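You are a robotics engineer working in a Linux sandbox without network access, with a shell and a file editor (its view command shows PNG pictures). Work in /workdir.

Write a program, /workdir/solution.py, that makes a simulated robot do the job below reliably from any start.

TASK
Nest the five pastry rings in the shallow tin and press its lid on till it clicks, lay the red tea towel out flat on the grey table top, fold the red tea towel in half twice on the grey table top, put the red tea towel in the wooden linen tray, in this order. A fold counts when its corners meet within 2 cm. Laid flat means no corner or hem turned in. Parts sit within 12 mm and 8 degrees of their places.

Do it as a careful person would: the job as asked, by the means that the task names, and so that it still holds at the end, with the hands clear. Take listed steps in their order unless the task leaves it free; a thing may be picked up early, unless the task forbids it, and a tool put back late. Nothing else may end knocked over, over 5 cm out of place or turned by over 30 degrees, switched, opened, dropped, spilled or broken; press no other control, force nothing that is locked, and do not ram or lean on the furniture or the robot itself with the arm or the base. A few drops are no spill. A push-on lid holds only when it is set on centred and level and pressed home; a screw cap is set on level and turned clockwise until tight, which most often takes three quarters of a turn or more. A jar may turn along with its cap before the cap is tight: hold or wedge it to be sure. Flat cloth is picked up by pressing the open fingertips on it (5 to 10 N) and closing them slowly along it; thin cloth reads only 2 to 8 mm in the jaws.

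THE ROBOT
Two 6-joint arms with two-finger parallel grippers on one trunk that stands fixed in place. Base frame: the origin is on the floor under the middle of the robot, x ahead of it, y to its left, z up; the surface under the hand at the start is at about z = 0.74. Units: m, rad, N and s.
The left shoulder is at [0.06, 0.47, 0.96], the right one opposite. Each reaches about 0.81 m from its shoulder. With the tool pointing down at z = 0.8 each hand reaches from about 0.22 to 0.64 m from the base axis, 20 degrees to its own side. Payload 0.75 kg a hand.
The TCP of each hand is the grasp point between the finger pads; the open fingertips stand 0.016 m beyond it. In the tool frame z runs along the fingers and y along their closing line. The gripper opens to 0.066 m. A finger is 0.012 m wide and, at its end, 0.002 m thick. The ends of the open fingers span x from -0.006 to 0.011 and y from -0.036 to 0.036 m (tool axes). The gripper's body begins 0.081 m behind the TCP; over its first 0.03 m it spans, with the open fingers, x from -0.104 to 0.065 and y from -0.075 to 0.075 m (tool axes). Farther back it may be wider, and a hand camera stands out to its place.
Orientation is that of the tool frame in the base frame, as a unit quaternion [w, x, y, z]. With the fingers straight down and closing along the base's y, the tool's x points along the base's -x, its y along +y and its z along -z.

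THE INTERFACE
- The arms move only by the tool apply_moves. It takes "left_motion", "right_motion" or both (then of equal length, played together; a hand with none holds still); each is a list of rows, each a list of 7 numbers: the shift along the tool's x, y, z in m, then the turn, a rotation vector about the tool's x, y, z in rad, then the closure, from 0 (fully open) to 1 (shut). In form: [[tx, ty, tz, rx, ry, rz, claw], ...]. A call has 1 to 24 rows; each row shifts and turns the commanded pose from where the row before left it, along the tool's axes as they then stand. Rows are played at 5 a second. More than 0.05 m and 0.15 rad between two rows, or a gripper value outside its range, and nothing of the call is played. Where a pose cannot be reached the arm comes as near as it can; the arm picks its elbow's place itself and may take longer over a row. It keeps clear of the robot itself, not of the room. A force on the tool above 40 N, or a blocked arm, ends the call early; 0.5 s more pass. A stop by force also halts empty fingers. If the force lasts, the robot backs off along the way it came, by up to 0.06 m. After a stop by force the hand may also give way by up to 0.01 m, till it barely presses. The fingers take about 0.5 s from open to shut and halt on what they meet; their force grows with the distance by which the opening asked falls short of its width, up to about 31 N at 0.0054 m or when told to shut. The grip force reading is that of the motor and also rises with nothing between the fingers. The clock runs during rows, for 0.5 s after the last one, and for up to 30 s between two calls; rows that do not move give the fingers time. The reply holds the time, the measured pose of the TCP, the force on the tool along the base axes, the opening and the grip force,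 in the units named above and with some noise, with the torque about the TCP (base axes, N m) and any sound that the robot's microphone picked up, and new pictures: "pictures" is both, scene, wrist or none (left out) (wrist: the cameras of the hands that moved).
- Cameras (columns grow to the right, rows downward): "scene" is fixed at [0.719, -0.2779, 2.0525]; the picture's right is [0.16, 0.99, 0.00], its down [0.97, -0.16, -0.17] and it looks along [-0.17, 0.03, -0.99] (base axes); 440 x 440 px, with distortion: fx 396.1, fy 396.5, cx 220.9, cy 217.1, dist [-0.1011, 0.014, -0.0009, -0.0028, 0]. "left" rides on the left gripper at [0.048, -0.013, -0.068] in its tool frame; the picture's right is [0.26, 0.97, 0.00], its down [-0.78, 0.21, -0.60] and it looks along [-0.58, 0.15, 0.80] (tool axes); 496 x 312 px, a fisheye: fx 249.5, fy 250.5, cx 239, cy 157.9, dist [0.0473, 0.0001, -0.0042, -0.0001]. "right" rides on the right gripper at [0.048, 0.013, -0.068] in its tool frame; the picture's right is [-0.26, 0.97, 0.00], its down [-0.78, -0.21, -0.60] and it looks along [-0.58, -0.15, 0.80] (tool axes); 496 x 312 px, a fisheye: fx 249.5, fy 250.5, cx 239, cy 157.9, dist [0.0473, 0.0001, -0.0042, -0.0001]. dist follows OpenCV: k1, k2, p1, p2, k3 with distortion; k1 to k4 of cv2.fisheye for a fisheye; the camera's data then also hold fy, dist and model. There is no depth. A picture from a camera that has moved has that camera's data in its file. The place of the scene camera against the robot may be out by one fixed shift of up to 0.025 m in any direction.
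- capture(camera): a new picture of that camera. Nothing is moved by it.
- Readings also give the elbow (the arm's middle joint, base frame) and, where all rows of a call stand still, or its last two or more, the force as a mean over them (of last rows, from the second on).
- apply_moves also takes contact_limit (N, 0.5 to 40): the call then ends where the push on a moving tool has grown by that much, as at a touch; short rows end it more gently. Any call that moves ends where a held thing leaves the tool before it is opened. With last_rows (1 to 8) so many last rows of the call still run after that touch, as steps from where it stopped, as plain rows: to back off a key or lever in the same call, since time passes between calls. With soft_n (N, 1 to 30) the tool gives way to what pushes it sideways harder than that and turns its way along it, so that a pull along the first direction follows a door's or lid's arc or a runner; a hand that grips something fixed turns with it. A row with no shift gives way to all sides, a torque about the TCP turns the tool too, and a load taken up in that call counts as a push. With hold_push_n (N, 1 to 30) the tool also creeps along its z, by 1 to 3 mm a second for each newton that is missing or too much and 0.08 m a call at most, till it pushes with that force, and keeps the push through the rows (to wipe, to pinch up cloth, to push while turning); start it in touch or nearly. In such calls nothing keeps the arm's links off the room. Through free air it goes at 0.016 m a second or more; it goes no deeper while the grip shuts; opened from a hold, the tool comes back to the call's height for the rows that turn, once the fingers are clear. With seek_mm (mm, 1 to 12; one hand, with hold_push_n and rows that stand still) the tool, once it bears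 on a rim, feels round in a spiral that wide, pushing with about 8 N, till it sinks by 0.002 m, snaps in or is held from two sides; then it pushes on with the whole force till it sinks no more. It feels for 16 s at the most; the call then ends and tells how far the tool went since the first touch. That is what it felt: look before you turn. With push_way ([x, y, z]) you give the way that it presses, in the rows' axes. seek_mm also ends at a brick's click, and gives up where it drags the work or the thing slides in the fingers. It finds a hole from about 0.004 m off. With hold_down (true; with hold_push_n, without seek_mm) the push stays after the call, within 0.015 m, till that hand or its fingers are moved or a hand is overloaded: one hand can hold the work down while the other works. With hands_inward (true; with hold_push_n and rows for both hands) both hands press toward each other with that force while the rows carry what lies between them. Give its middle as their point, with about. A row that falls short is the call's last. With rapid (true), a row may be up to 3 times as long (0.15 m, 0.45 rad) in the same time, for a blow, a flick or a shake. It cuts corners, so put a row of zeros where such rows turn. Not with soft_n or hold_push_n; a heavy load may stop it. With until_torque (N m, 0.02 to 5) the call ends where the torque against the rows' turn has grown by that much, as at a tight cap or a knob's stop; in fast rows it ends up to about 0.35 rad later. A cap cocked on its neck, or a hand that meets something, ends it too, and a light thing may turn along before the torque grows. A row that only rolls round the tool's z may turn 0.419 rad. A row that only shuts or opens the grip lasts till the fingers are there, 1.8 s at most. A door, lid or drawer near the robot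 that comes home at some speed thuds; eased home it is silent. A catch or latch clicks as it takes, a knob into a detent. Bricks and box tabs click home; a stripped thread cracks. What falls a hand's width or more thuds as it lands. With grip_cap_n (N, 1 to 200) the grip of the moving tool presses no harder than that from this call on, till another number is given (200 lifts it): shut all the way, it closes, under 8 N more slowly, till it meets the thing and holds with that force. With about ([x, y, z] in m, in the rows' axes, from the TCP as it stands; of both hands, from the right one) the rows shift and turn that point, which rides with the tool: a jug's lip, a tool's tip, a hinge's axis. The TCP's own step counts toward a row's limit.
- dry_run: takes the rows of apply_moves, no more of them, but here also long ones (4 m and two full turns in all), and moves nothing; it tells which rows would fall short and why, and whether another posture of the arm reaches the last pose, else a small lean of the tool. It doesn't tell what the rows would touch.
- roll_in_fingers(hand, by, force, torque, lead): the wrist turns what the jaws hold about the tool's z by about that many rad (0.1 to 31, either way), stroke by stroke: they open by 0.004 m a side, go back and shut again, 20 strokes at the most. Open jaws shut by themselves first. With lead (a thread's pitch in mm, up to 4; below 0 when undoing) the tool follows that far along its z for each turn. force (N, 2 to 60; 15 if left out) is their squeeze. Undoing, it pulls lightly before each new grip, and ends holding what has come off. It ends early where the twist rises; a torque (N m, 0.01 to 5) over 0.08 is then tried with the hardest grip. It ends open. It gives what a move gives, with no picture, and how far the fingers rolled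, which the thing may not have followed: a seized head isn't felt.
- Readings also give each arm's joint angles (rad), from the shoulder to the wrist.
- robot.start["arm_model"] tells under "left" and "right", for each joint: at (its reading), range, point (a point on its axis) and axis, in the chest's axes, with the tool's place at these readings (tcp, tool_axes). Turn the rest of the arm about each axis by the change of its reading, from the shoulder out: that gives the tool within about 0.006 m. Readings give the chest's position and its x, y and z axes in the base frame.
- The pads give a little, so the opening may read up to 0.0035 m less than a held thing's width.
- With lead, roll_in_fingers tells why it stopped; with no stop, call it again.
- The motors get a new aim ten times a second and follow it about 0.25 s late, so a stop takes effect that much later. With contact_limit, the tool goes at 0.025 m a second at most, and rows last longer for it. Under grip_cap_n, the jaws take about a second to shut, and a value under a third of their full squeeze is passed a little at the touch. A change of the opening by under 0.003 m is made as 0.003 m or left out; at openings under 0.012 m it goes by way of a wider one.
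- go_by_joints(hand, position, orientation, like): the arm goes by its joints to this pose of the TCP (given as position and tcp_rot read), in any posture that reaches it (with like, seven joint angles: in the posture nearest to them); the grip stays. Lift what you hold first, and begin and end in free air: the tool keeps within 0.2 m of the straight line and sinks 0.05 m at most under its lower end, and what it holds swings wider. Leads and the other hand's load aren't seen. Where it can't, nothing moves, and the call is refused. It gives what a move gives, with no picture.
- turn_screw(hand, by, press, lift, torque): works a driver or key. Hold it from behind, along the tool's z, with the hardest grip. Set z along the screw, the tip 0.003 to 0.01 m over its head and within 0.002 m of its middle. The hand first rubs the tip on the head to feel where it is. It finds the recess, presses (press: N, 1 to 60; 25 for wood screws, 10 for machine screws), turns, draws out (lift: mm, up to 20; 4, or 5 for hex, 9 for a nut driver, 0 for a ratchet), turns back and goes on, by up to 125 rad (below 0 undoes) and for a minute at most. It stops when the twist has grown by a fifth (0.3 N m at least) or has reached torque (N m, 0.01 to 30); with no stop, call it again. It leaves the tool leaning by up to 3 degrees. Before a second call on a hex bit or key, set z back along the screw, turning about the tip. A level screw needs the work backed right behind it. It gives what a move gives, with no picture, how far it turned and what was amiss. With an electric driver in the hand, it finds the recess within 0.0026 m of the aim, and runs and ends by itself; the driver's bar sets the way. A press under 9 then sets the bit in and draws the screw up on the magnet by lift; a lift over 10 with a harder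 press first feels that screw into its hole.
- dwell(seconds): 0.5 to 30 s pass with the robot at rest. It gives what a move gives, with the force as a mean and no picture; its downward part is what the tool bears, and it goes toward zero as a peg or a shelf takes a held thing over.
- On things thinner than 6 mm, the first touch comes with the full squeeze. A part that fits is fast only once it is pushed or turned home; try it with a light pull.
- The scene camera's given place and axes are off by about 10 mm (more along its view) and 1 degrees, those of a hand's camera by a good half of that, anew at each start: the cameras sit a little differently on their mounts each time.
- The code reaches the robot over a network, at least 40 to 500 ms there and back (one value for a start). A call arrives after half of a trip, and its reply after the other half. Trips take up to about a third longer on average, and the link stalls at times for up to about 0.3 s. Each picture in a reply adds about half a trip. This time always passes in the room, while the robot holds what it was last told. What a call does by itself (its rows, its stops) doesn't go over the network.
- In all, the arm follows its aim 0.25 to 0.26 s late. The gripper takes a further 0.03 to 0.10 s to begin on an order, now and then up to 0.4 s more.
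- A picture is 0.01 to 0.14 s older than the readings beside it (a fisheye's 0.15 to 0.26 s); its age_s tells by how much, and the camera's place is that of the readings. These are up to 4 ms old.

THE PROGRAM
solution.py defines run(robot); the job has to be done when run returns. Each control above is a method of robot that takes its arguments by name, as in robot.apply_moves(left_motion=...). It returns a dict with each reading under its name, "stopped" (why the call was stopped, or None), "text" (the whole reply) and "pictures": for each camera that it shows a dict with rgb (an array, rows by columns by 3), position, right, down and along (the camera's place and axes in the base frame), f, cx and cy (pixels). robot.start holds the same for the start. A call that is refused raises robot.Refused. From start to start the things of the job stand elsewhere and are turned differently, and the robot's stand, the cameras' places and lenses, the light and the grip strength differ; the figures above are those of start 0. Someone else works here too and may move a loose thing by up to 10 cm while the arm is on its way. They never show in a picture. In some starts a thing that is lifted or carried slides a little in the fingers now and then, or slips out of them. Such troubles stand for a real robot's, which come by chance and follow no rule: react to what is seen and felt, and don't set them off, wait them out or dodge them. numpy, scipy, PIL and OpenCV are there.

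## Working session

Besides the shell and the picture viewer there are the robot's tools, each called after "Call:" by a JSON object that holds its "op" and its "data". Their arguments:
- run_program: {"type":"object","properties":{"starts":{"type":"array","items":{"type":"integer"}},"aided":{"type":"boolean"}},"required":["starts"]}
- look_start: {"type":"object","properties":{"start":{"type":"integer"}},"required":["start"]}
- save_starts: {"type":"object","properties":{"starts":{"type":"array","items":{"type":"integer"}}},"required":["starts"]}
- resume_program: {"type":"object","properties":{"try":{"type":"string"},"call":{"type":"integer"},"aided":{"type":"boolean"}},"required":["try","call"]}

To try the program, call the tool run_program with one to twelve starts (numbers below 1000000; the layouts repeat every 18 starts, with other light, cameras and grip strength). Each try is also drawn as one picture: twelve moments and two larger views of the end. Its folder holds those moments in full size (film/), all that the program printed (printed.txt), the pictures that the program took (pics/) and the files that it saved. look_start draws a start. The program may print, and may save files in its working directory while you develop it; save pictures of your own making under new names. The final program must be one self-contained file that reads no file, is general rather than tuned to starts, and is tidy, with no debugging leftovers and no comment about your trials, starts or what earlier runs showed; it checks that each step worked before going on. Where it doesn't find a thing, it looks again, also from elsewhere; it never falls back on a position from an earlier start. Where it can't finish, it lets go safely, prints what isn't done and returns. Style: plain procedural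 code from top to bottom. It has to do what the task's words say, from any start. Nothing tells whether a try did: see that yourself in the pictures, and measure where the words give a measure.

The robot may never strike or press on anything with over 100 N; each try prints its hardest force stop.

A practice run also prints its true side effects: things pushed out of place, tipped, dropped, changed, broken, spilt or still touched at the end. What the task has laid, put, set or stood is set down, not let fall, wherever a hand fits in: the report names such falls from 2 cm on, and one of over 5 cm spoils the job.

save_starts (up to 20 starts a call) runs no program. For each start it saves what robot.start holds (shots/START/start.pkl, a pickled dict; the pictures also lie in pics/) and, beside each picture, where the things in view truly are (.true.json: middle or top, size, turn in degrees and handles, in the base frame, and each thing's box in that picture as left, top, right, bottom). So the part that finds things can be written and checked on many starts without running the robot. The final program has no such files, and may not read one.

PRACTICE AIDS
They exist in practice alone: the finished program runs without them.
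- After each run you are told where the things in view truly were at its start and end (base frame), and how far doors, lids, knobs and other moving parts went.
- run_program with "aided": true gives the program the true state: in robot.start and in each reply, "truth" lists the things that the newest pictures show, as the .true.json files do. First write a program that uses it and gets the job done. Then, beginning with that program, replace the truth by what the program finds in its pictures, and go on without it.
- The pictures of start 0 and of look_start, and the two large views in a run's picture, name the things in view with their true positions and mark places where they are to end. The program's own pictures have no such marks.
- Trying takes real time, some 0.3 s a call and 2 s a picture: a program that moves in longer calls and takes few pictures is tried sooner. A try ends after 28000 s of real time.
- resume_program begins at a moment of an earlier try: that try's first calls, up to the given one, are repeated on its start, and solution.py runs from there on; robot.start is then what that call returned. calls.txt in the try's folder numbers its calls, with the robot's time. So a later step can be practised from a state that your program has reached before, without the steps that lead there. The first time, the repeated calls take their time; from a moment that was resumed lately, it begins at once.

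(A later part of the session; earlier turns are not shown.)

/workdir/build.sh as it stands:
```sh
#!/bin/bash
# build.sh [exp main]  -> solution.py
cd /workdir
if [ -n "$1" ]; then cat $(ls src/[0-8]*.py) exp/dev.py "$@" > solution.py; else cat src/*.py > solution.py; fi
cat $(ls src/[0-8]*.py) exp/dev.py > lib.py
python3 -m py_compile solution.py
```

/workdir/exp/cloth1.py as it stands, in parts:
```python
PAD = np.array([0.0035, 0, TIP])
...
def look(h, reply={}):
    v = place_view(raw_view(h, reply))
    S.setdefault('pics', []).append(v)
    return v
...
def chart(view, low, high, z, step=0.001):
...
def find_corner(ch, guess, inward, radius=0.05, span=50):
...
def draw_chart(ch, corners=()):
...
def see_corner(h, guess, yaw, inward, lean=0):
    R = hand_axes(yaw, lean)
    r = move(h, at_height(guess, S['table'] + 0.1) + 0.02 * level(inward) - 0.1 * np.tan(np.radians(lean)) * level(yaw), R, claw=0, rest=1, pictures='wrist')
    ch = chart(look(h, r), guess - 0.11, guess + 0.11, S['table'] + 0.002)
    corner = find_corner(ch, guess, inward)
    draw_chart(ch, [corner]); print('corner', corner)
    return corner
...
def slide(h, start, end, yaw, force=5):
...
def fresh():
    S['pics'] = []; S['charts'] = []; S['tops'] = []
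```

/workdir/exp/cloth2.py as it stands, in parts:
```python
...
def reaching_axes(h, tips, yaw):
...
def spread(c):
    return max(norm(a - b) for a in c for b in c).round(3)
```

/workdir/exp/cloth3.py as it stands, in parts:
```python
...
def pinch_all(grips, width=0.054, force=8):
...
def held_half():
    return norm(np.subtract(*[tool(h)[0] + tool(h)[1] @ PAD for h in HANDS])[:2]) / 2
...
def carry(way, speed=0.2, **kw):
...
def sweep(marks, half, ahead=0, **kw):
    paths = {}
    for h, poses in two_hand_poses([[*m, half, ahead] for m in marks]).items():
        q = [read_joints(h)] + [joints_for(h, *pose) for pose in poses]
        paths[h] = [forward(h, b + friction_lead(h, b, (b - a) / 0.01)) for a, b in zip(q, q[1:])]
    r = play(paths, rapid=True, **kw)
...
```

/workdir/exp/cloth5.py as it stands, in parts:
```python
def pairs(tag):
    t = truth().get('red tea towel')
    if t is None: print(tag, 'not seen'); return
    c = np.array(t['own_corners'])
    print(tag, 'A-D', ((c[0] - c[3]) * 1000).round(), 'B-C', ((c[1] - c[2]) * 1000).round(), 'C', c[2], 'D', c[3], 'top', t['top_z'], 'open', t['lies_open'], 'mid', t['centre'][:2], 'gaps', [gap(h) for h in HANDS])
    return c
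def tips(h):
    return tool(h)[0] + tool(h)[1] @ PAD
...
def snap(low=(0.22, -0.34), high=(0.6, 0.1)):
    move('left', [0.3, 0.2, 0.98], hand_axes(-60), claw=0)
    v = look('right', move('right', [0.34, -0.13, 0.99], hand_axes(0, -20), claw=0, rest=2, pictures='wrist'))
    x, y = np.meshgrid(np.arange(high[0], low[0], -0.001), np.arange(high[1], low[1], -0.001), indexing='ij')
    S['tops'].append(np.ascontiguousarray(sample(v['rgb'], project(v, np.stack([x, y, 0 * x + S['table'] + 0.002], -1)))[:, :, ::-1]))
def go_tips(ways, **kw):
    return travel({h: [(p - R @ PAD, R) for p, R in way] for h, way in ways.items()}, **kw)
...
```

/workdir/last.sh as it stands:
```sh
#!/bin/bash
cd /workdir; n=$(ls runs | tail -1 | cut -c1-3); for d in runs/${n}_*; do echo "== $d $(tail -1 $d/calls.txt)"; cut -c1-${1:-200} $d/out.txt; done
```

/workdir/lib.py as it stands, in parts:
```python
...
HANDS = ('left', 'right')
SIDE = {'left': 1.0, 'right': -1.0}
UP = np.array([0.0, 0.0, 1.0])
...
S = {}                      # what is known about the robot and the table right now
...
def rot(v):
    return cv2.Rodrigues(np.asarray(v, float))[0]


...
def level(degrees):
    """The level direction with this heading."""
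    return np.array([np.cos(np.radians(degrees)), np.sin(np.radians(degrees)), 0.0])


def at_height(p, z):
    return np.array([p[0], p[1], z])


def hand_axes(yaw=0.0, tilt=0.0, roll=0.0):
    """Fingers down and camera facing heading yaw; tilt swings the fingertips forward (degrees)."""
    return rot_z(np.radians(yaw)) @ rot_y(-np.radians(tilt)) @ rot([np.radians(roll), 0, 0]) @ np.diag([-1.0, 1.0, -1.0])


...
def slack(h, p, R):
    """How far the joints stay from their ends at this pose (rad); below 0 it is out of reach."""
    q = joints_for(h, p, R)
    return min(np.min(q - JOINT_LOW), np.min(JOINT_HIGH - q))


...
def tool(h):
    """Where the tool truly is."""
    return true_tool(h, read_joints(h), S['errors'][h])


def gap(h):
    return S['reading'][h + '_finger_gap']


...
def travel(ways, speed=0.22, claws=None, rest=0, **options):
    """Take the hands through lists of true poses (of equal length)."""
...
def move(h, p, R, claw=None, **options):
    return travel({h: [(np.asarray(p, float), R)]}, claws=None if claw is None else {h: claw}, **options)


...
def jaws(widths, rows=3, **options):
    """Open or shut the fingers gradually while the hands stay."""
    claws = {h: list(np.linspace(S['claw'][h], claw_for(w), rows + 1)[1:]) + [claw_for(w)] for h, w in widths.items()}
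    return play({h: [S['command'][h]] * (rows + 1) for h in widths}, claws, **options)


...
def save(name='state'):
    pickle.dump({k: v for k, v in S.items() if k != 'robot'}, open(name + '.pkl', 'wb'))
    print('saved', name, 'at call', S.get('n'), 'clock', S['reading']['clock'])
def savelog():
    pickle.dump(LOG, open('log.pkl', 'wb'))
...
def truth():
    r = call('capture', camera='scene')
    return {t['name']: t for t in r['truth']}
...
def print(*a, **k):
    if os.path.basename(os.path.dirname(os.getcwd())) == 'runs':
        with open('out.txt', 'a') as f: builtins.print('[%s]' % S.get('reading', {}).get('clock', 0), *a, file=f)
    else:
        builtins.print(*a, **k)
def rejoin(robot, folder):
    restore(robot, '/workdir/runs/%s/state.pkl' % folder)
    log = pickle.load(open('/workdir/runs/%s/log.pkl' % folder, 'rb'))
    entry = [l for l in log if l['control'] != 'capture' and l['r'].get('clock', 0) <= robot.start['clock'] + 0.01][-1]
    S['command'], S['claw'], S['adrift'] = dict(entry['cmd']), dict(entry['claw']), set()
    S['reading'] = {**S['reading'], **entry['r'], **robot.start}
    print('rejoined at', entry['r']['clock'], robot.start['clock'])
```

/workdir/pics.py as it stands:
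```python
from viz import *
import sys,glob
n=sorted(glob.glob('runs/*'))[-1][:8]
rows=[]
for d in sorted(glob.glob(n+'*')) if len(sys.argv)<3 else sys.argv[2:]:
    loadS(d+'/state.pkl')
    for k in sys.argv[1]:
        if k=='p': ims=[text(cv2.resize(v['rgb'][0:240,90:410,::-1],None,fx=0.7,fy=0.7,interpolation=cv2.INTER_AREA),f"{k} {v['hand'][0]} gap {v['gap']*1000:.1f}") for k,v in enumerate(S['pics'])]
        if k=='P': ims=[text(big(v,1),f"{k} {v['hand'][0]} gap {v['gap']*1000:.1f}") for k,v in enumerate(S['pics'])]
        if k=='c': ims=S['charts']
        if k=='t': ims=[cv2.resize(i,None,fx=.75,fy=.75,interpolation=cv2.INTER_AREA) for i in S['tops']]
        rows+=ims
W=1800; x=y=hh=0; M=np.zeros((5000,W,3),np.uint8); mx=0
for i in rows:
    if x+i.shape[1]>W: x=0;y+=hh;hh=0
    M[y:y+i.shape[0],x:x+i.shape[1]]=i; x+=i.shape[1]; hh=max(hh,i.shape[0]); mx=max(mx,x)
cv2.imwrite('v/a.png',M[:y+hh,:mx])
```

```bash
cd /workdir; cat > exp/e28.py <<'E'
def run(robot):
    rejoin(robot, '029_start7'); fresh()
    z = S['table'] = 0.742; y = -0.12
    S['facing'] = {'left': 45, 'right': -45}
    width, inset = 0.044, 0.007
    c = np.array(truth()['red tea towel']['own_corners'])
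    grips = {}
    for h, k in (('left', 0), ('right', 1)):
        yaw = S['facing'][h]
        corner, a, b, score = see_corner(h, c[k] + [0.012, 0, 0], yaw, -yaw)
        if corner[0] < 0.245:
            p = corner + [0.025, -0.014 * SIDE[h], 0]
            slide(h, p, p + [0.265 - corner[0], 0, 0], 0)
            corner, a, b, score = see_corner(h, at_height([0.26, c[k, 1]], z), yaw, -yaw)
        d = (a + b) / 2
        p = corner + (inset + width / 2) * level(d)
        R = rot(np.radians(0.7) * np.cross(level(d), UP)) @ hand_axes(d + 90 * SIDE[h])
        print(h, corner, d, p, 'outer lower by', (R[:, 1] * np.sign(R[:, 1] @ level(d)))[2] * width)
        grips[h] = (p, R)
    pinch_all(grips, width)
    c = pairs('pinched'); print(c[0] - tips('left'), c[1] - tips('right'))
    half = held_half(); print(half)
    if min(gap(h) for h in HANDS) < 0.001: save(); savelog(); return
    half = 0.148
    carry([((0.36, y, z + 0.2), half, 0), ((0.36, y, z + 0.5), half, 0), ((0.27, y, z + 0.5), half, 0), ((0.26, y, z + 0.49), half, 0)], rest=10)
    c = pairs('hang'); print(c[0] - tips('left'), c[1] - tips('right')); look('left'); look('right')
    sweep([(0.26 + d, y, z + u + 0.01) for d, u in ((0.02, .476), (0.05, .46), (0.08, .435), (.12, .398), (.16, .356), (.2, .315), (.24, .275), (.27, .245), (.285, .235), (.29, .23))], half, 0)
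    c = pairs('half laid')
    x = (c[2, 0] + c[3, 0]) / 2; y = (c[2, 1] + c[3, 1]) / 2 + 0.002
    carry([((x + 0.2, y, z + 0.21), half, 0), ((x + 0.13, y, z + 0.15), half, 0), ((x + 0.08, y, z + 0.09), half, 0)], speed=0.15, rest=1)
    c = pairs('near'); look('left'); look('right'); save('near')
    off = {'left': np.array([0.001, 0.002, 0]), 'right': np.array([0.006, 0.003, -0.002])}
    goal = {h: at_height(c[k], 0.749 + 0.018) + off[h] + [0.025, -0.027 * SIDE[h], 0] for h, k in (('left', 3), ('right', 2))}
    R = {h: hand_axes(S['facing'][h]) for h in HANDS}
    go_tips({h: [(goal[h] + [0.008, 0, 0.025], R[h]), (goal[h], R[h])] for h in HANDS}, speed=0.08, rest=1)
    c = pairs('over'); look('left'); look('right')
    jaws({h: 0.05 for h in HANDS}, rows=3)
    c = pairs('opened'); look('left'); look('right')
    travel({h: [(tool(h)[0] + 0.08 * UP, tool(h)[1])] for h in HANDS}, speed=0.12)
    c = pairs('fold 1'); look('left'); look('right'); snap()
    save(); savelog()
E
./build.sh exp/cloth[1-5].py exp/view.py exp/e28.py
```

```text
(no output)
```

Call:
{"op": "resume_program", "data": {"try": "029_start7", "call": 106, "aided": true}}

```text
start 7: the program ran to its end; ended at 308 s after 53 calls; force stops 0; side effects: none; picture: runs/047_start7/film.png
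truly, at the start (base frame, m): shallow tin middle [0.401, 0.094, 0.759], turned -3.0 degrees; purple pastry ring middle [0.465, 0.269, 0.767], turned 14.0 degrees; blue pastry ring middle [0.29, 0.167, 0.767], turned -96.0 degrees; green pastry ring middle [0.25, 0.262, 0.767], turned -18.0 degrees; yellow pastry ring middle [0.323, 0.269, 0.767], turned -131.0 degrees; red pastry ring middle [0.487, 0.156, 0.767], turned 73.0 degrees; deep tin lid middle [0.595, 0.187, 0.775], turned 37.0 degrees; red tea towel middle [0.437, -0.121, 0.757], its own corners [[0.315, -0.047, 0.77], [0.35, -0.241, 0.741], [0.578, -0.209, 0.755], [0.561, -0.054, 0.741]], 25% lying open; grey table top top [0.598, -0.123, 0.74], turned -90.0 degrees; linen tray top [0.422, -0.475, 0.746], turned -81.0 degrees; pastry board middle [0.378, 0.187, 0.746], turned -90.0 degrees; wooden coaster middle [0.614, 0.172, 0.744], turned -68.0 degrees; wooden linen tray middle [0.422, -0.475, 0.757], turned -81.0 degrees; blue washing tub middle [0.632, 0.391, 0.772], turned -90.0 degrees
truly, at the end (base frame, m): shallow tin middle [0.401, 0.094, 0.759], turned -3.0 degrees; purple pastry ring middle [0.465, 0.269, 0.767], turned 14.0 degrees; blue pastry ring middle [0.29, 0.167, 0.767], turned -96.0 degrees; green pastry ring middle [0.25, 0.262, 0.767], turned -18.0 degrees; yellow pastry ring middle [0.323, 0.269, 0.767], turned -131.0 degrees; red pastry ring middle [0.487, 0.156, 0.767], turned 73.0 degrees; deep tin lid middle [0.595, 0.187, 0.775], turned 37.0 degrees; red tea towel middle [0.397, -0.129, 0.742], its own corners [[0.277, 0.04, 0.743], [0.28, -0.297, 0.743], [0.278, -0.301, 0.741], [0.28, 0.051, 0.744]], 52% lying open; grey table top top [0.598, -0.123, 0.74], turned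 -90.0 degrees; linen tray top [0.422, -0.475, 0.746], turned -81.0 degrees; pastry board middle [0.378, 0.187, 0.746], turned -90.0 degrees; wooden coaster middle [0.614, 0.172, 0.744], turned -68.0 degrees; wooden linen tray middle [0.422, -0.475, 0.757], turned -81.0 degrees; blue washing tub middle [0.632, 0.391, 0.772], turned -90.0 degrees
```

```bash
cd /workdir; ./last.sh | cut -c1-200; python3 pics.py pt
```

```text
== runs/047_start7 159 307.2 s apply_moves
[208.2] rejoined at 208.2 208.2
[214.5] corner (array([0.2427, 0.0602, 0.744 ]), np.float64(-96.1561813046615), np.float64(-2.406906007773625), np.float64(0.9585251996510453))
[222.7] slide from left 222.7 at [0.2724 0.0434 0.7598] err [ 1.2 -2.9 -0.2] F [3.7, -5.9, 7.7] gap 0.0 18.3
[224.6] slide to left 224.6 at [0.2939 0.041  0.76  ] err [ 0.4 -5.2  4.5] F [-2.6, 0.4, 6.6] gap 0.0 18.4
[229.4] corner (array([0.2509, 0.0613, 0.744 ]), np.float64(-100.50461125995328), np.float64(-2.0568127693793787), np.float64(0.9485198135150998))
[229.4] left [0.2509 0.0613 0.744 ] -51.28071201466633 [0.2691 0.0387 0.744 ] outer lower by 0.0005375480367508753
[235.4] corner (array([ 0.2338, -0.2887,  0.744 ]), np.float64(-1.563246191493406), np.float64(85.5295265485999), np.float64(0.8922552999015777))
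[241.8] slide from right 241.8 at [ 0.2622 -0.2749  0.7599] err [-0.1 -0.2 -0.1] F [-6.4, -5.8, 12.5] gap 0.0 19.3
[243.7] slide to right 243.7 at [ 0.2925 -0.2724  0.7601] err [-1.   2.3  0. ] F [-7.4, -3.1, 11.8] gap 0.0 19.7
[248.5] corner (array([ 0.2406, -0.2918,  0.744 ]), np.float64(-1.4341284605541347), np.float64(87.00655856082207), np.float64(0.8686221470987604))
[248.5] right [ 0.2406 -0.2918  0.744 ] 42.78621505013397 [ 0.2619 -0.2722  0.744 ] outer lower by 0.0005375480367508753
[257.8] press left 257.8 at [0.2735 0.0387 0.7599] err [ 1.8 -2.3 -0.1] F [-2.2, 6.2, 11.6] gap 0.0445 0.8
[257.8] press right 257.8 at [ 0.2649 -0.2749  0.7596] err [ 0.9 -0.  -0.4] F [-4.9, -6.4, 12.7] gap 0.0441 0.5
[262.6] shut left 262.6 at [0.2745 0.0357 0.7598] err [ 2.8 -5.3 -0.2] F [-2.3, 4.0, 6.1] gap 0.002 18.4
[262.6] shut right 262.6 at [ 0.2668 -0.2721  0.7599] err [ 2.7  2.8 -0.1] F [-1.7, -2.5, 6.8] gap 0.0029 3.7
[267.7] lifted left 267.7 at [0.2713 0.0398 0.7799] err [-0.4 -1.2 19.9] F [3.3, -8.6, -4.7] gap 0.0016 17.2
[267.7] lifted right 267.7 at [ 0.2646 -0.2738  0.7807] err [ 0.5  1.1 20.7] F [3.0, 4.1, -5.6] gap 0.0022 25.7
[267.7] pinched A-D [-480.    2.   17.] B-C [-482.   31.    9.] C [ 0.731 -0.308  0.743] D [0.735 0.045 0.741] top 0.775 open 0.98 mid [0.484, -0.13] gaps [0.0016, 0.0022]
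[267.7] [-0.0136  0.0096 -0.0059] [-0.0134 -0.006  -0.0127]
[267.7] 0.15426603436766337
[267.7] least slack [np.float64(0.14), np.float64(0.1)]
[276.6] carried [array([-0.002,  0.001, -0.001]), array([-0.002, -0.002, -0.002])] [0.0014, 0.0022]
[276.6] hang A-D [ -1. -12. 461.] B-C [-33.  23. 465.] C [ 0.284 -0.296  0.751] D [0.255 0.052 0.758] top 1.239 open 0.12 mid [0.273, -0.126] gaps [0.0014, 0.0022]
[276.6] [-0.0038  0.0113 -0.0119] [-0.0076 -0.003  -0.014 ]
[276.6] least slack [np.float64(0.18), np.float64(0.11)]
[281.2] half laid A-D [261. -17. 221.] B-C [256.  26. 221.] C [ 0.28  -0.301  0.741] D [0.28  0.051 0.744] top 0.985 open 0.59 mid [0.474, -0.128] gaps [0.0014, 0.0022]
[281.2] least slack [np.float64(0.11), np.float64(0.59)]
[285.2] carried [array([-0., -0., -0.]), array([-0.001,  0.   , -0.002])] [0.0014, 0.0022]
[285.2] near A-D [ 65. -22.  83.] B-C [66. 23. 76.] C [ 0.28  -0.301  0.741] D [0.28  0.051 0.744] top 0.84 open 0.51 mid [0.409, -0.13] gaps [0.0014, 0.0022]
[285.2] saved near at call 183 clock 285.2
[290.1] over A-D [ 10. -20.  18.] B-C [20. 24. 10.] C [ 0.278 -0.301  0.741] D [0.28  0.051 0.744] top 0.776 open 0.51 mid [0.397, -0.129] gaps [0.0014, 0.0022]
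[293.7] opened A-D [ -3. -11.  -1.] B-C [2. 4. 2.] C [ 0.278 -0.301  0.741] D [0.28  0.051 0.744] top 0.761 open 0.52 mid [0.397, -0.129] gaps [0.0502, 0.05]
[297.7] fold 1 A-D [ -3. -11.  -1.] B-C [2. 4. 2.] C [ 0.278 -0.301  0.741] D [0.28  0.051 0.744] top 0.761 open 0.52 mid [0.397, -0.129] gaps [0.0502, 0.05]
[307.2] saved state at call 188 clock 307.2
```

View /workdir/v/a.png

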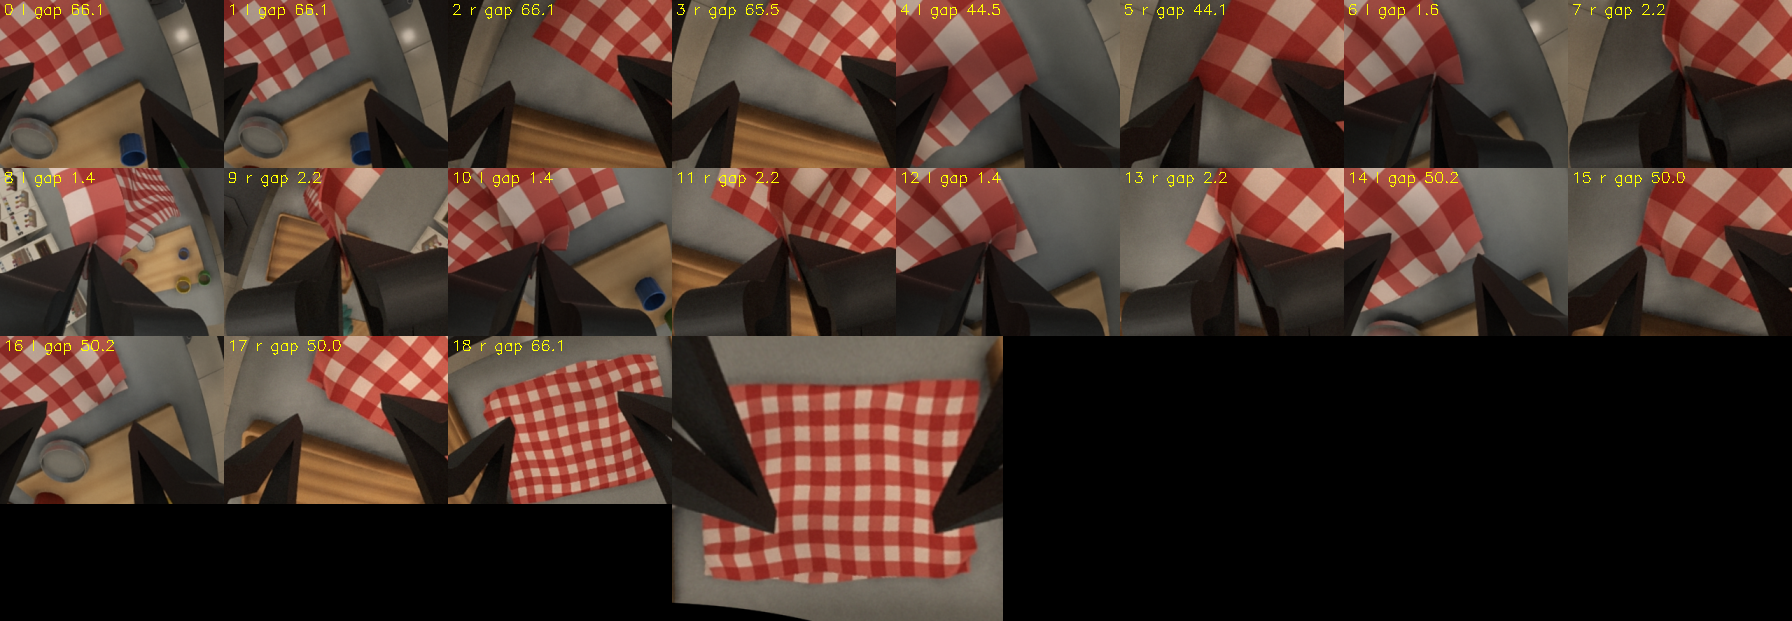

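```bash
cd /workdir
cat > exp/cloth6.py <<'E'
def corner_axes(h, p, inward, side):
    # closing along heading inward; the hand leans along the ridge as far as reach needs
    best = (-9, None)
    for tilt in (0, 5, -5, 10, -10, 15, -15, 20, -20, 25, -25, 30, -30, 35, -35):
        R = rot(np.radians(0.7) * np.cross(level(inward), UP)) @ hand_axes(inward + side, tilt)
        room = min(slack(h, p - R @ PAD - dz * UP, R) for dz in (0, 0.012))
        if room > best[0]: best = (room, R, tilt)
        if room > 0.05: break
    print('corner axes', h, p, round(inward), best[2], round(best[0], 2))
    return best[1]
def look_at_corner(h, guess, inward, side, z):
    p = at_height(guess, S['table'] + 0.1) + 0.02 * level(inward)
    R = reaching_axes(h, p, inward + side)
    r = move(h, p, R, claw=0, rest=1, pictures='wrist')
    ch = chart(look(h, r), guess - 0.11, guess + 0.11, z)
    corner = find_corner(ch, guess, inward)
    draw_chart(ch, [corner]); print('corner', corner)
    return corner
E
cat > exp/e29.py <<'E'
def run(robot):
    rejoin(robot, '047_start7'); fresh()
    z = S['table'] = 0.742; y = -0.12
    S['facing'] = {'left': 45, 'right': -45}
    width, inset = 0.044, 0.007
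    t = truth()['red tea towel']; c = np.array(t['own_corners']); print(t)
    travel({'left': [(np.array([0.48, 0.1, 0.9]), hand_axes(-45))], 'right': [(np.array([0.28, -0.05, 0.9]), hand_axes(-45))]})
    grips = {}
    for h, guess, inward, side in (('left', np.array([0.52, 0.05, z]), -135, 90), ('right', at_height(c[0], z), -45, 90)):
        corner, a, b, score = look_at_corner(h, guess, inward, side, z + (0.008 if h == 'left' else 0.003))
        d = (a + b) / 2
        p = at_height(corner, z + 0.003) + (inset + width / 2) * level(d)
        grips[h] = (p, corner_axes(h, p, d, side))
    S['facing'] = {'left': 45, 'right': 135}
    pinch_all(grips, width)
    c = pairs('pinched'); print(c[0] - tips('right'), c[3] - tips('right'))
    half = held_half(); print(half)
    if min(gap(h) for h in HANDS) < 0.001: save(); savelog(); return
    half = half - 0.005
    m = (tips('left') + tips('right')) / 2
    carry([((m[0], -0.02, z + 0.15), half, -90), ((m[0], -0.05, z + 0.36), half, -80), ((0.33, y, z + 0.36), half, 0), ((0.27, y, z + 0.34), half, 0), ((0.27, y, z + 0.33), half, 0)], rest=10)
    c = pairs('hang'); print(c); look('left'); look('right'); save('hang')
    sweep([(0.27 + d, y, z + u) for d, u in ((0.02, .326), (0.05, .31), (0.08, .285), (.12, .248), (.16, .206), (.19, .175), (.205, .165), (.21, .16))], half, 0)
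    c = pairs('half laid'); print(c)
    x = c[1:3, 0].mean(); y = c[1:3, 1].mean() + 0.003 + 0.12
    carry([((x + 0.14, y, z + 0.14), half, 0), ((x + 0.08, y, z + 0.09), half, 0)], speed=0.15, rest=1)
    c = pairs('near'); look('left'); look('right'); save('near')
    guess = tips('left') + [-0.08, 0.025, -0.09]
    ch = chart(S['pics'][-2], guess - 0.11, guess + 0.11, z + 0.006); k = find_corner(ch, guess, -45); draw_chart(ch, [k]); print('left bottom corner', k)
    guess = tips('right') + [-0.08, -0.025, -0.09]
    ch = chart(S['pics'][-1], guess - 0.11, guess + 0.11, z + 0.003); k2 = find_corner(ch, guess, 45); draw_chart(ch, [k2]); print('right bottom corner', k2, c[1:3])
    goal = {'left': at_height(k[0], 0.769) + [0.025, -0.026, 0], 'right': at_height(c[1:3].mean(0), 0.767) + [0.031, 0.029, 0]}
    R = {h: hand_axes(S['facing'][h]) for h in HANDS}
    go_tips({h: [(goal[h] + [0.008, 0, 0.025], R[h]), (goal[h], R[h])] for h in HANDS}, speed=0.08, rest=1)
    c = pairs('over'); print(c); look('left'); look('right')
    jaws({h: 0.05 for h in HANDS}, rows=3)
    travel({h: [(tool(h)[0] + 0.08 * UP, tool(h)[1])] for h in HANDS}, speed=0.12)
    c = pairs('fold 2'); print(c, spread(c)); look('left'); look('right'); snap()
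    save(); savelog()
E
./build.sh exp/cloth[1-6].py exp/view.py exp/e29.py; tail -2 runs/047_start7/calls.txt
```

```text
158 303.9 s apply_moves
159 307.2 s apply_moves
```

Call:
{"op": "resume_program", "data": {"try": "047_start7", "call": 159, "aided": true}}

```text
start 7: the program ran to its end; ended at 382 s after 40 calls; force stops 0; side effects: none; picture: runs/048_start7/film.png
truly, at the start (base frame, m): shallow tin middle [0.401, 0.094, 0.759], turned -3.0 degrees; purple pastry ring middle [0.465, 0.269, 0.767], turned 14.0 degrees; blue pastry ring middle [0.29, 0.167, 0.767], turned -96.0 degrees; green pastry ring middle [0.25, 0.262, 0.767], turned -18.0 degrees; yellow pastry ring middle [0.323, 0.269, 0.767], turned -131.0 degrees; red pastry ring middle [0.487, 0.156, 0.767], turned 73.0 degrees; deep tin lid middle [0.595, 0.187, 0.775], turned 37.0 degrees; red tea towel middle [0.437, -0.121, 0.757], its own corners [[0.315, -0.047, 0.77], [0.35, -0.241, 0.741], [0.578, -0.209, 0.755], [0.561, -0.054, 0.741]], 25% lying open; grey table top top [0.598, -0.123, 0.74], turned -90.0 degrees; linen tray top [0.422, -0.475, 0.746], turned -81.0 degrees; pastry board middle [0.378, 0.187, 0.746], turned -90.0 degrees; wooden coaster middle [0.614, 0.172, 0.744], turned -68.0 degrees; wooden linen tray middle [0.422, -0.475, 0.757], turned -81.0 degrees; blue washing tub middle [0.632, 0.391, 0.772], turned -90.0 degrees
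truly, at the end (base frame, m): shallow tin middle [0.401, 0.094, 0.759], turned -3.0 degrees; purple pastry ring middle [0.465, 0.269, 0.767], turned 14.0 degrees; blue pastry ring middle [0.29, 0.167, 0.767], turned -96.0 degrees; green pastry ring middle [0.25, 0.262, 0.767], turned -18.0 degrees; yellow pastry ring middle [0.323, 0.269, 0.767], turned -130.0 degrees; red pastry ring middle [0.487, 0.156, 0.767], turned 73.0 degrees; deep tin lid middle [0.595, 0.187, 0.775], turned 37.0 degrees; red tea towel middle [0.383, -0.024, 0.753], its own corners [[0.387, -0.128, 0.77], [0.357, -0.179, 0.753], [0.329, -0.053, 0.741], [0.319, 0.038, 0.78]], 25% lying open; grey table top top [0.598, -0.123, 0.74], turned -90.0 degrees; linen tray top [0.422, -0.475, 0.746], turned -81.0 degrees; pastry board middle [0.378, 0.187, 0.746], turned -90.0 degrees; wooden coaster middle [0.614, 0.172, 0.744], turned -68.0 degrees; wooden linen tray middle [0.422, -0.475, 0.757], turned -81.0 degrees; blue washing tub middle [0.632, 0.391, 0.772], turned -90.0 degrees
```

```bash
cd /workdir; ./last.sh | cut -c1-260; python3 pics.py pct
```

```text
== runs/048_start7 199 381.8 s apply_moves
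[307.2] rejoined at 307.2 307.2
[307.2] {'name': 'red tea towel', 'centre': [0.397, -0.129, 0.742], 'corners': [[0.28, 0.051, 0.744], [0.278, -0.301, 0.741], [0.528, -0.311, 0.748], [0.523, 0.045, 0.748]], 'top_z': 0.761, 'own_corne
[313.1] corner (array([0.527 , 0.0515, 0.75  ]), np.float64(-181.36926811921762), np.float64(-89.98713917471055), np.float64(0.9181713558767529))
[313.1] corner axes left [0.5063 0.0313 0.745 ] -136 15 0.1
[317.7] corner (array([0.2799, 0.0559, 0.745 ]), np.float64(-97.88318405929147), np.float64(1.8195595533641529), np.float64(0.9362747506467989))
[317.7] corner axes right [0.2993 0.0344 0.745 ] -48 0 0.17
[328.8] press left 328.8 at [0.5103 0.0281 0.7638] err [ 4.5 -3.8  2.5] F [6.3, -5.7, 12.0] gap 0.0439 0.1
[328.8] press right 328.8 at [0.3043 0.04   0.7613] err [2.5 3.1 0.3] F [0.8, 1.6, 10.7] gap 0.0443 0.3
[333.8] shut left 333.8 at [0.5052 0.025  0.7641] err [-0.6 -6.9  2.8] F [-6.0, 5.1, 11.3] gap 0.0031 9.6
[333.8] shut right 333.8 at [0.3129 0.0368 0.7616] err [11.1 -0.1  0.6] F [-1.8, -8.8, 8.1] gap 0.0032 5.4
[339.2] lifted left 339.2 at [0.5025 0.0328 0.7809] err [-3.4  0.8 19.5] F [3.3, -5.5, -5.5] gap 0.0023 25.3
[339.2] lifted right 339.2 at [0.3023 0.0356 0.7817] err [ 0.5 -1.3 20.7] F [8.8, 15.7, -3.4] gap 0.0016 24.2
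[339.2] pinched A-D [-19. -35.  33.] B-C [2. 4. 2.] C [ 0.273 -0.29   0.741] D [0.293 0.059 0.743] top 0.779 open 0.49 mid [0.395, -0.121] gaps [0.0023, 0.0016]
[339.2] [-0.0258 -0.0091  0.0103] [-0.0068  0.0259 -0.0227]
[339.2] 0.10143836115401335
[339.2] least slack [np.float64(0.1), np.float64(0.16)]
[349.6] carried [array([0.001, 0.001, 0.001]), array([-0.001, -0.001, -0.002])] [0.0023, 0.0016]
[349.6] hang A-D [  48. -236.  246.] B-C [ -44. -141.    0.] C [ 0.316 -0.06   0.741] D [ 0.227 -0.008  0.834] top 1.086 open 0.11 mid [0.28, -0.067] gaps [0.0023, 0.0016]
[349.6] [[ 0.275 -0.244  1.08 ]
 [ 0.272 -0.201  0.741]
 [ 0.316 -0.06   0.741]
 [ 0.227 -0.008  0.834]]
[349.6] saved hang at call 203 clock 349.6
[349.6] least slack [np.float64(0.11), np.float64(0.48)]
[353.9] half laid A-D [ 136. -271.  128.] B-C [ -44. -124.   12.] C [ 0.318 -0.055  0.741] D [0.348 0.026 0.78 ] top 0.912 open 0.3 mid [0.397, -0.067] gaps [0.0023, 0.0016]
[353.9] [[ 0.484 -0.245  0.908]
 [ 0.274 -0.179  0.753]
 [ 0.318 -0.055  0.741]
 [ 0.348  0.026  0.78 ]]
[353.9] least slack [np.float64(0.21), np.float64(0.49)]
[357.8] carried [array([ 0.   , -0.   ,  0.001]), array([-0.001,  0.   , -0.   ])] [0.0023, 0.0016]
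[357.8] near A-D [  53. -147.   73.] B-C [  36. -123.   12.] C [ 0.328 -0.052  0.741] D [0.325 0.028 0.769] top 0.845 open 0.26 mid [0.381, -0.012] gaps [0.0023, 0.0016]
[357.8] saved near at call 205 clock 357.8
[357.8] left bottom corner (array([0.3546, 0.0671, 0.748 ]), np.float64(-34.626028361768455), np.float64(55.43683800502577), np.float64(0.6414969407727865))
[357.8] right bottom corner (array([ 0.325, -0.078,  0.745]), np.float64(-55.3669285161712), np.float64(40.659690121924356), np.float64(0.8174275076005503)) [[ 0.364 -0.175  0.753]
 [ 0.328 -0.052  0.741]]
[362.9] over A-D [  68. -130.   11.] B-C [  28. -125.   12.] C [ 0.329 -0.053  0.741] D [0.328 0.025 0.766] top 0.785 open 0.24 mid [0.381, -0.024] gaps [0.0023, 0.0016]
[362.9] [[ 0.396 -0.105  0.777]
 [ 0.357 -0.178  0.753]
 [ 0.329 -0.053  0.741]
 [ 0.328  0.025  0.766]]
[368.8] fold 2 A-D [  68. -166.  -10.] B-C [  28. -126.   12.] C [ 0.329 -0.053  0.741] D [0.319 0.038 0.78 ] top 0.789 open 0.25 mid [0.383, -0.024] gaps [0.05, 0.0495]
[368.8] [[ 0.387 -0.128  0.77 ]
 [ 0.357 -0.179  0.753]
 [ 0.329 -0.053  0.741]
 [ 0.319  0.038  0.78 ]] 0.222
[381.8] saved state at call 211 clock 381.8
```

View /workdir/v/a.png

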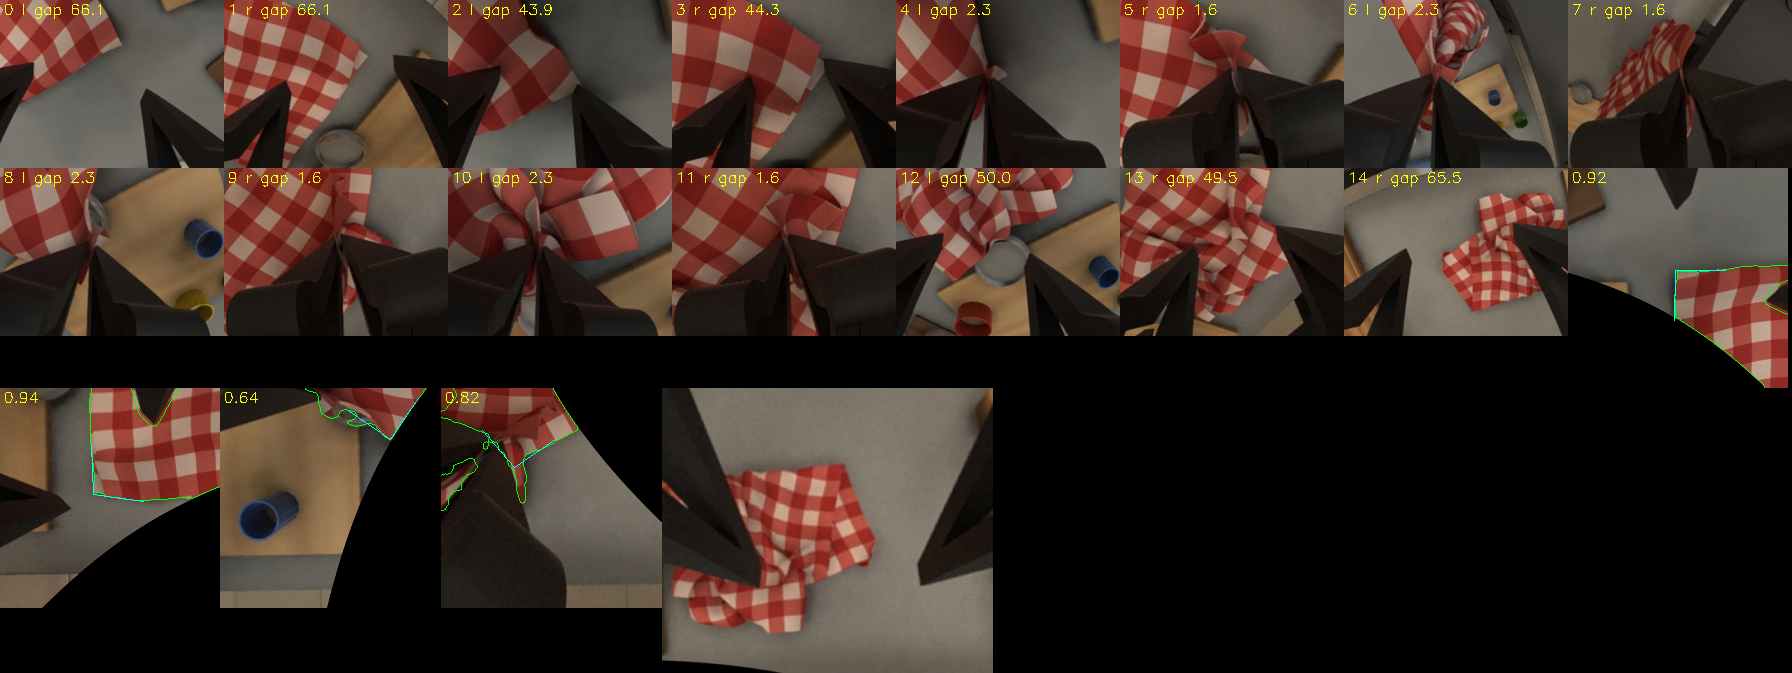

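```bash
cd /workdir; cat > exp/e30.py <<'E'
def run(robot):
    rejoin(robot, '047_start7'); fresh()
    z = S['table'] = 0.742; y = -0.12
    travel({'left': [(np.array([0.48, 0.1, 0.9]), hand_axes(-45))], 'right': [(np.array([0.28, -0.05, 0.9]), hand_axes(-45))]})
    for width, inset, near in ((0.044, 0.016, 1), (0.050, 0.014, 1), (0.044, 0.012, 0), (0.054, 0.014, 0), (0.044, 0.020, 0), (0.044, 0.012, 1)):
        t = truth()['red tea towel']; c = np.array(t['own_corners'])
        grips = {}
        for h, guess, inward, side in (('left', np.array([0.52, 0.05, z]), -135, 90), ('right', at_height(c[0], z), -45, 90) if near else ('right', at_height(c[1], z), 45, -90)):
            corner, a, b, score = look_at_corner(h, guess, inward, side, z + (0.008 if h == 'left' else 0.003))
            d = (a + b) / 2
            p = at_height(corner, z + 0.003) + (inset + width / 2) * level(d)
            grips[h] = (p, corner_axes(h, p, d, side))
        pinch_all(grips, width)
        go_tips({h: [(p + 0.05 * UP, R)] for h, (p, R) in grips.items()}, speed=0.08, rest=1)
        c = np.array(truth()['red tea towel']['own_corners']); look('left'); look('right')
        ks = (0, 3) if near else (1, 2)
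        print('RESULT', width, inset, near, [gap(h) for h in HANDS], [((c[k] - tips('right')) * 1000).round() for k in ks])
        go_tips({h: [(p + 0.022 * UP, R)] for h, (p, R) in grips.items()}, speed=0.08, rest=1)
        jaws({h: 0.05 for h in HANDS}, rows=3)
        go_tips({h: [(p + 0.1 * UP, R)] for h, (p, R) in grips.items()}, speed=0.12)
        c = pairs('RESULT   released'); print('RESULT   out', [((c[k] - grips['right'][0]) * 1000).round() for k in ks])
    snap(); save(); savelog()
E
./build.sh exp/cloth[1-6].py exp/view.py exp/e30.py
```

```text
(no output)
```

Call:
{"op": "resume_program", "data": {"try": "047_start7", "call": 159, "aided": true}}

```text
start 7: the program ran to its end; ended at 560 s after 140 calls; force stops 0; side effects: none; picture: runs/049_start7/film.png
truly, at the start (base frame, m): shallow tin middle [0.401, 0.094, 0.759], turned -3.0 degrees; purple pastry ring middle [0.465, 0.269, 0.767], turned 14.0 degrees; blue pastry ring middle [0.29, 0.167, 0.767], turned -96.0 degrees; green pastry ring middle [0.25, 0.262, 0.767], turned -18.0 degrees; yellow pastry ring middle [0.323, 0.269, 0.767], turned -131.0 degrees; red pastry ring middle [0.487, 0.156, 0.767], turned 73.0 degrees; deep tin lid middle [0.595, 0.187, 0.775], turned 37.0 degrees; red tea towel middle [0.437, -0.121, 0.757], its own corners [[0.315, -0.047, 0.77], [0.35, -0.241, 0.741], [0.578, -0.209, 0.755], [0.561, -0.054, 0.741]], 25% lying open; grey table top top [0.598, -0.123, 0.74], turned -90.0 degrees; linen tray top [0.422, -0.475, 0.746], turned -81.0 degrees; pastry board middle [0.378, 0.187, 0.746], turned -90.0 degrees; wooden coaster middle [0.614, 0.172, 0.744], turned -68.0 degrees; wooden linen tray middle [0.422, -0.475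, 0.757], turned -81.0 degrees; blue washing tub middle [0.632, 0.391, 0.772], turned -90.0 degrees
truly, at the end (base frame, m): shallow tin middle [0.405, 0.101, 0.759], turned -6.0 degrees; purple pastry ring middle [0.465, 0.269, 0.767], turned 14.0 degrees; blue pastry ring middle [0.29, 0.167, 0.767], turned -96.0 degrees; green pastry ring middle [0.25, 0.262, 0.767], turned -18.0 degrees; yellow pastry ring middle [0.323, 0.269, 0.767], turned -130.0 degrees; red pastry ring middle [0.487, 0.156, 0.767], turned 73.0 degrees; deep tin lid middle [0.595, 0.187, 0.775], turned 37.0 degrees; red tea towel middle [0.438, -0.06, 0.745], its own corners [[0.337, 0.117, 0.753], [0.287, -0.208, 0.745], [0.302, -0.21, 0.741], [0.372, 0.091, 0.747]], 46% lying open; grey table top top [0.598, -0.123, 0.74], turned -90.0 degrees; linen tray top [0.422, -0.475, 0.746], turned -81.0 degrees; pastry board middle [0.378, 0.187, 0.746], turned -90.0 degrees; wooden coaster middle [0.614, 0.172, 0.744], turned -68.0 degrees; blue washing tub middle [0.632, 0.391, 0.772], turned -90.0 degrees; candle leaflet middle [0.887, 0.107, 0.873], turned -90.0 degrees
```

```bash
cd /workdir; ./last.sh | grep RESULT | cut -c1-200; python3 pics.py pt
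```

```text
[341.3] RESULT 0.044 0.016 1 [0.0022, 0.0] [array([-21.,  31., -53.]), array([ -1.,  41., -51.])]
[354.9] RESULT   released A-D [-20.  -9.  -2.] B-C [2. 4. 2.] C [ 0.28  -0.28   0.741] D [0.307 0.068 0.743] top 0.762 open 0.49 mid [0.406, -0.113] gaps [0.0502, 0.05]
[354.9] RESULT   out [array([-18.,  31.,  -4.]), array([ 2., 40., -2.])]
[384.1] RESULT 0.05 0.014 1 [0.0025, 0.0031] [array([-4., -2., -7.]), array([-12.,  -0., -36.])]
[397.6] RESULT   released A-D [-21.  -2.  -2.] B-C [2. 4. 2.] C [ 0.273 -0.259  0.741] D [0.322 0.085 0.743] top 0.775 open 0.49 mid [0.405, -0.096] gaps [0.0504, 0.05]
[397.6] RESULT   out [array([-17.,  41.,  -4.]), array([ 4., 43., -2.])]
[431.2] RESULT 0.044 0.012 0 [0.0043, 0.0022] [array([-13.,  -6., -14.]), array([-20., -14., -54.])]
[439.8] RESULT   released A-D [-29. -12.  -8.] B-C [-6.  2.  0.] C [ 0.283 -0.245  0.741] D [0.332 0.091 0.749] top 0.773 open 0.46 mid [0.408, -0.087] gaps [0.0502, 0.0502]
[439.8] RESULT   out [array([-26., -12.,  -4.]), array([-20., -14.,  -4.])]
[471.6] RESULT 0.054 0.014 0 [0.0077, 0.0025] [array([-11.,  -5., -12.]), array([-12., -13., -54.])]
[480.1] RESULT   released A-D [-22.  -1.  -7.] B-C [-21.  -9.   0.] C [ 0.299 -0.225  0.741] D [0.346 0.091 0.748] top 0.776 open 0.46 mid [0.425, -0.079] gaps [0.0499, 0.0506]
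[480.1] RESULT   out [array([-31., -22.,  -4.]), array([-10., -13.,  -4.])]
[507.0] RESULT 0.044 0.02 0 [0.0031, 0.0032] [array([-15., -16., -12.]), array([-2., -9., -4.])]
[519.9] RESULT   released A-D [-30.   0.  -8.] B-C [-16.  -7.  -5.] C [ 0.298 -0.22   0.747] D [0.365 0.091 0.749] top 0.776 open 0.46 mid [0.428, -0.076] gaps [0.05, 0.0502]
[519.9] RESULT   out [array([-33., -22.,  -3.]), array([-17., -15.,   2.])]
[548.0] RESULT 0.044 0.012 1 [0.0036, 0.0022] [array([-18.,  -4., -23.]), array([ 10.,  13., -53.])]
[556.1] RESULT   released A-D [-35.  26.   6.] B-C [-15.   2.   4.] C [ 0.302 -0.21   0.741] D [0.372 0.091 0.747] top 0.778 open 0.46 mid [0.438, -0.06] gaps [0.0506, 0.05]
[556.1] RESULT   out [array([-22.,  41.,   8.]), array([13., 15.,  2.])]
```

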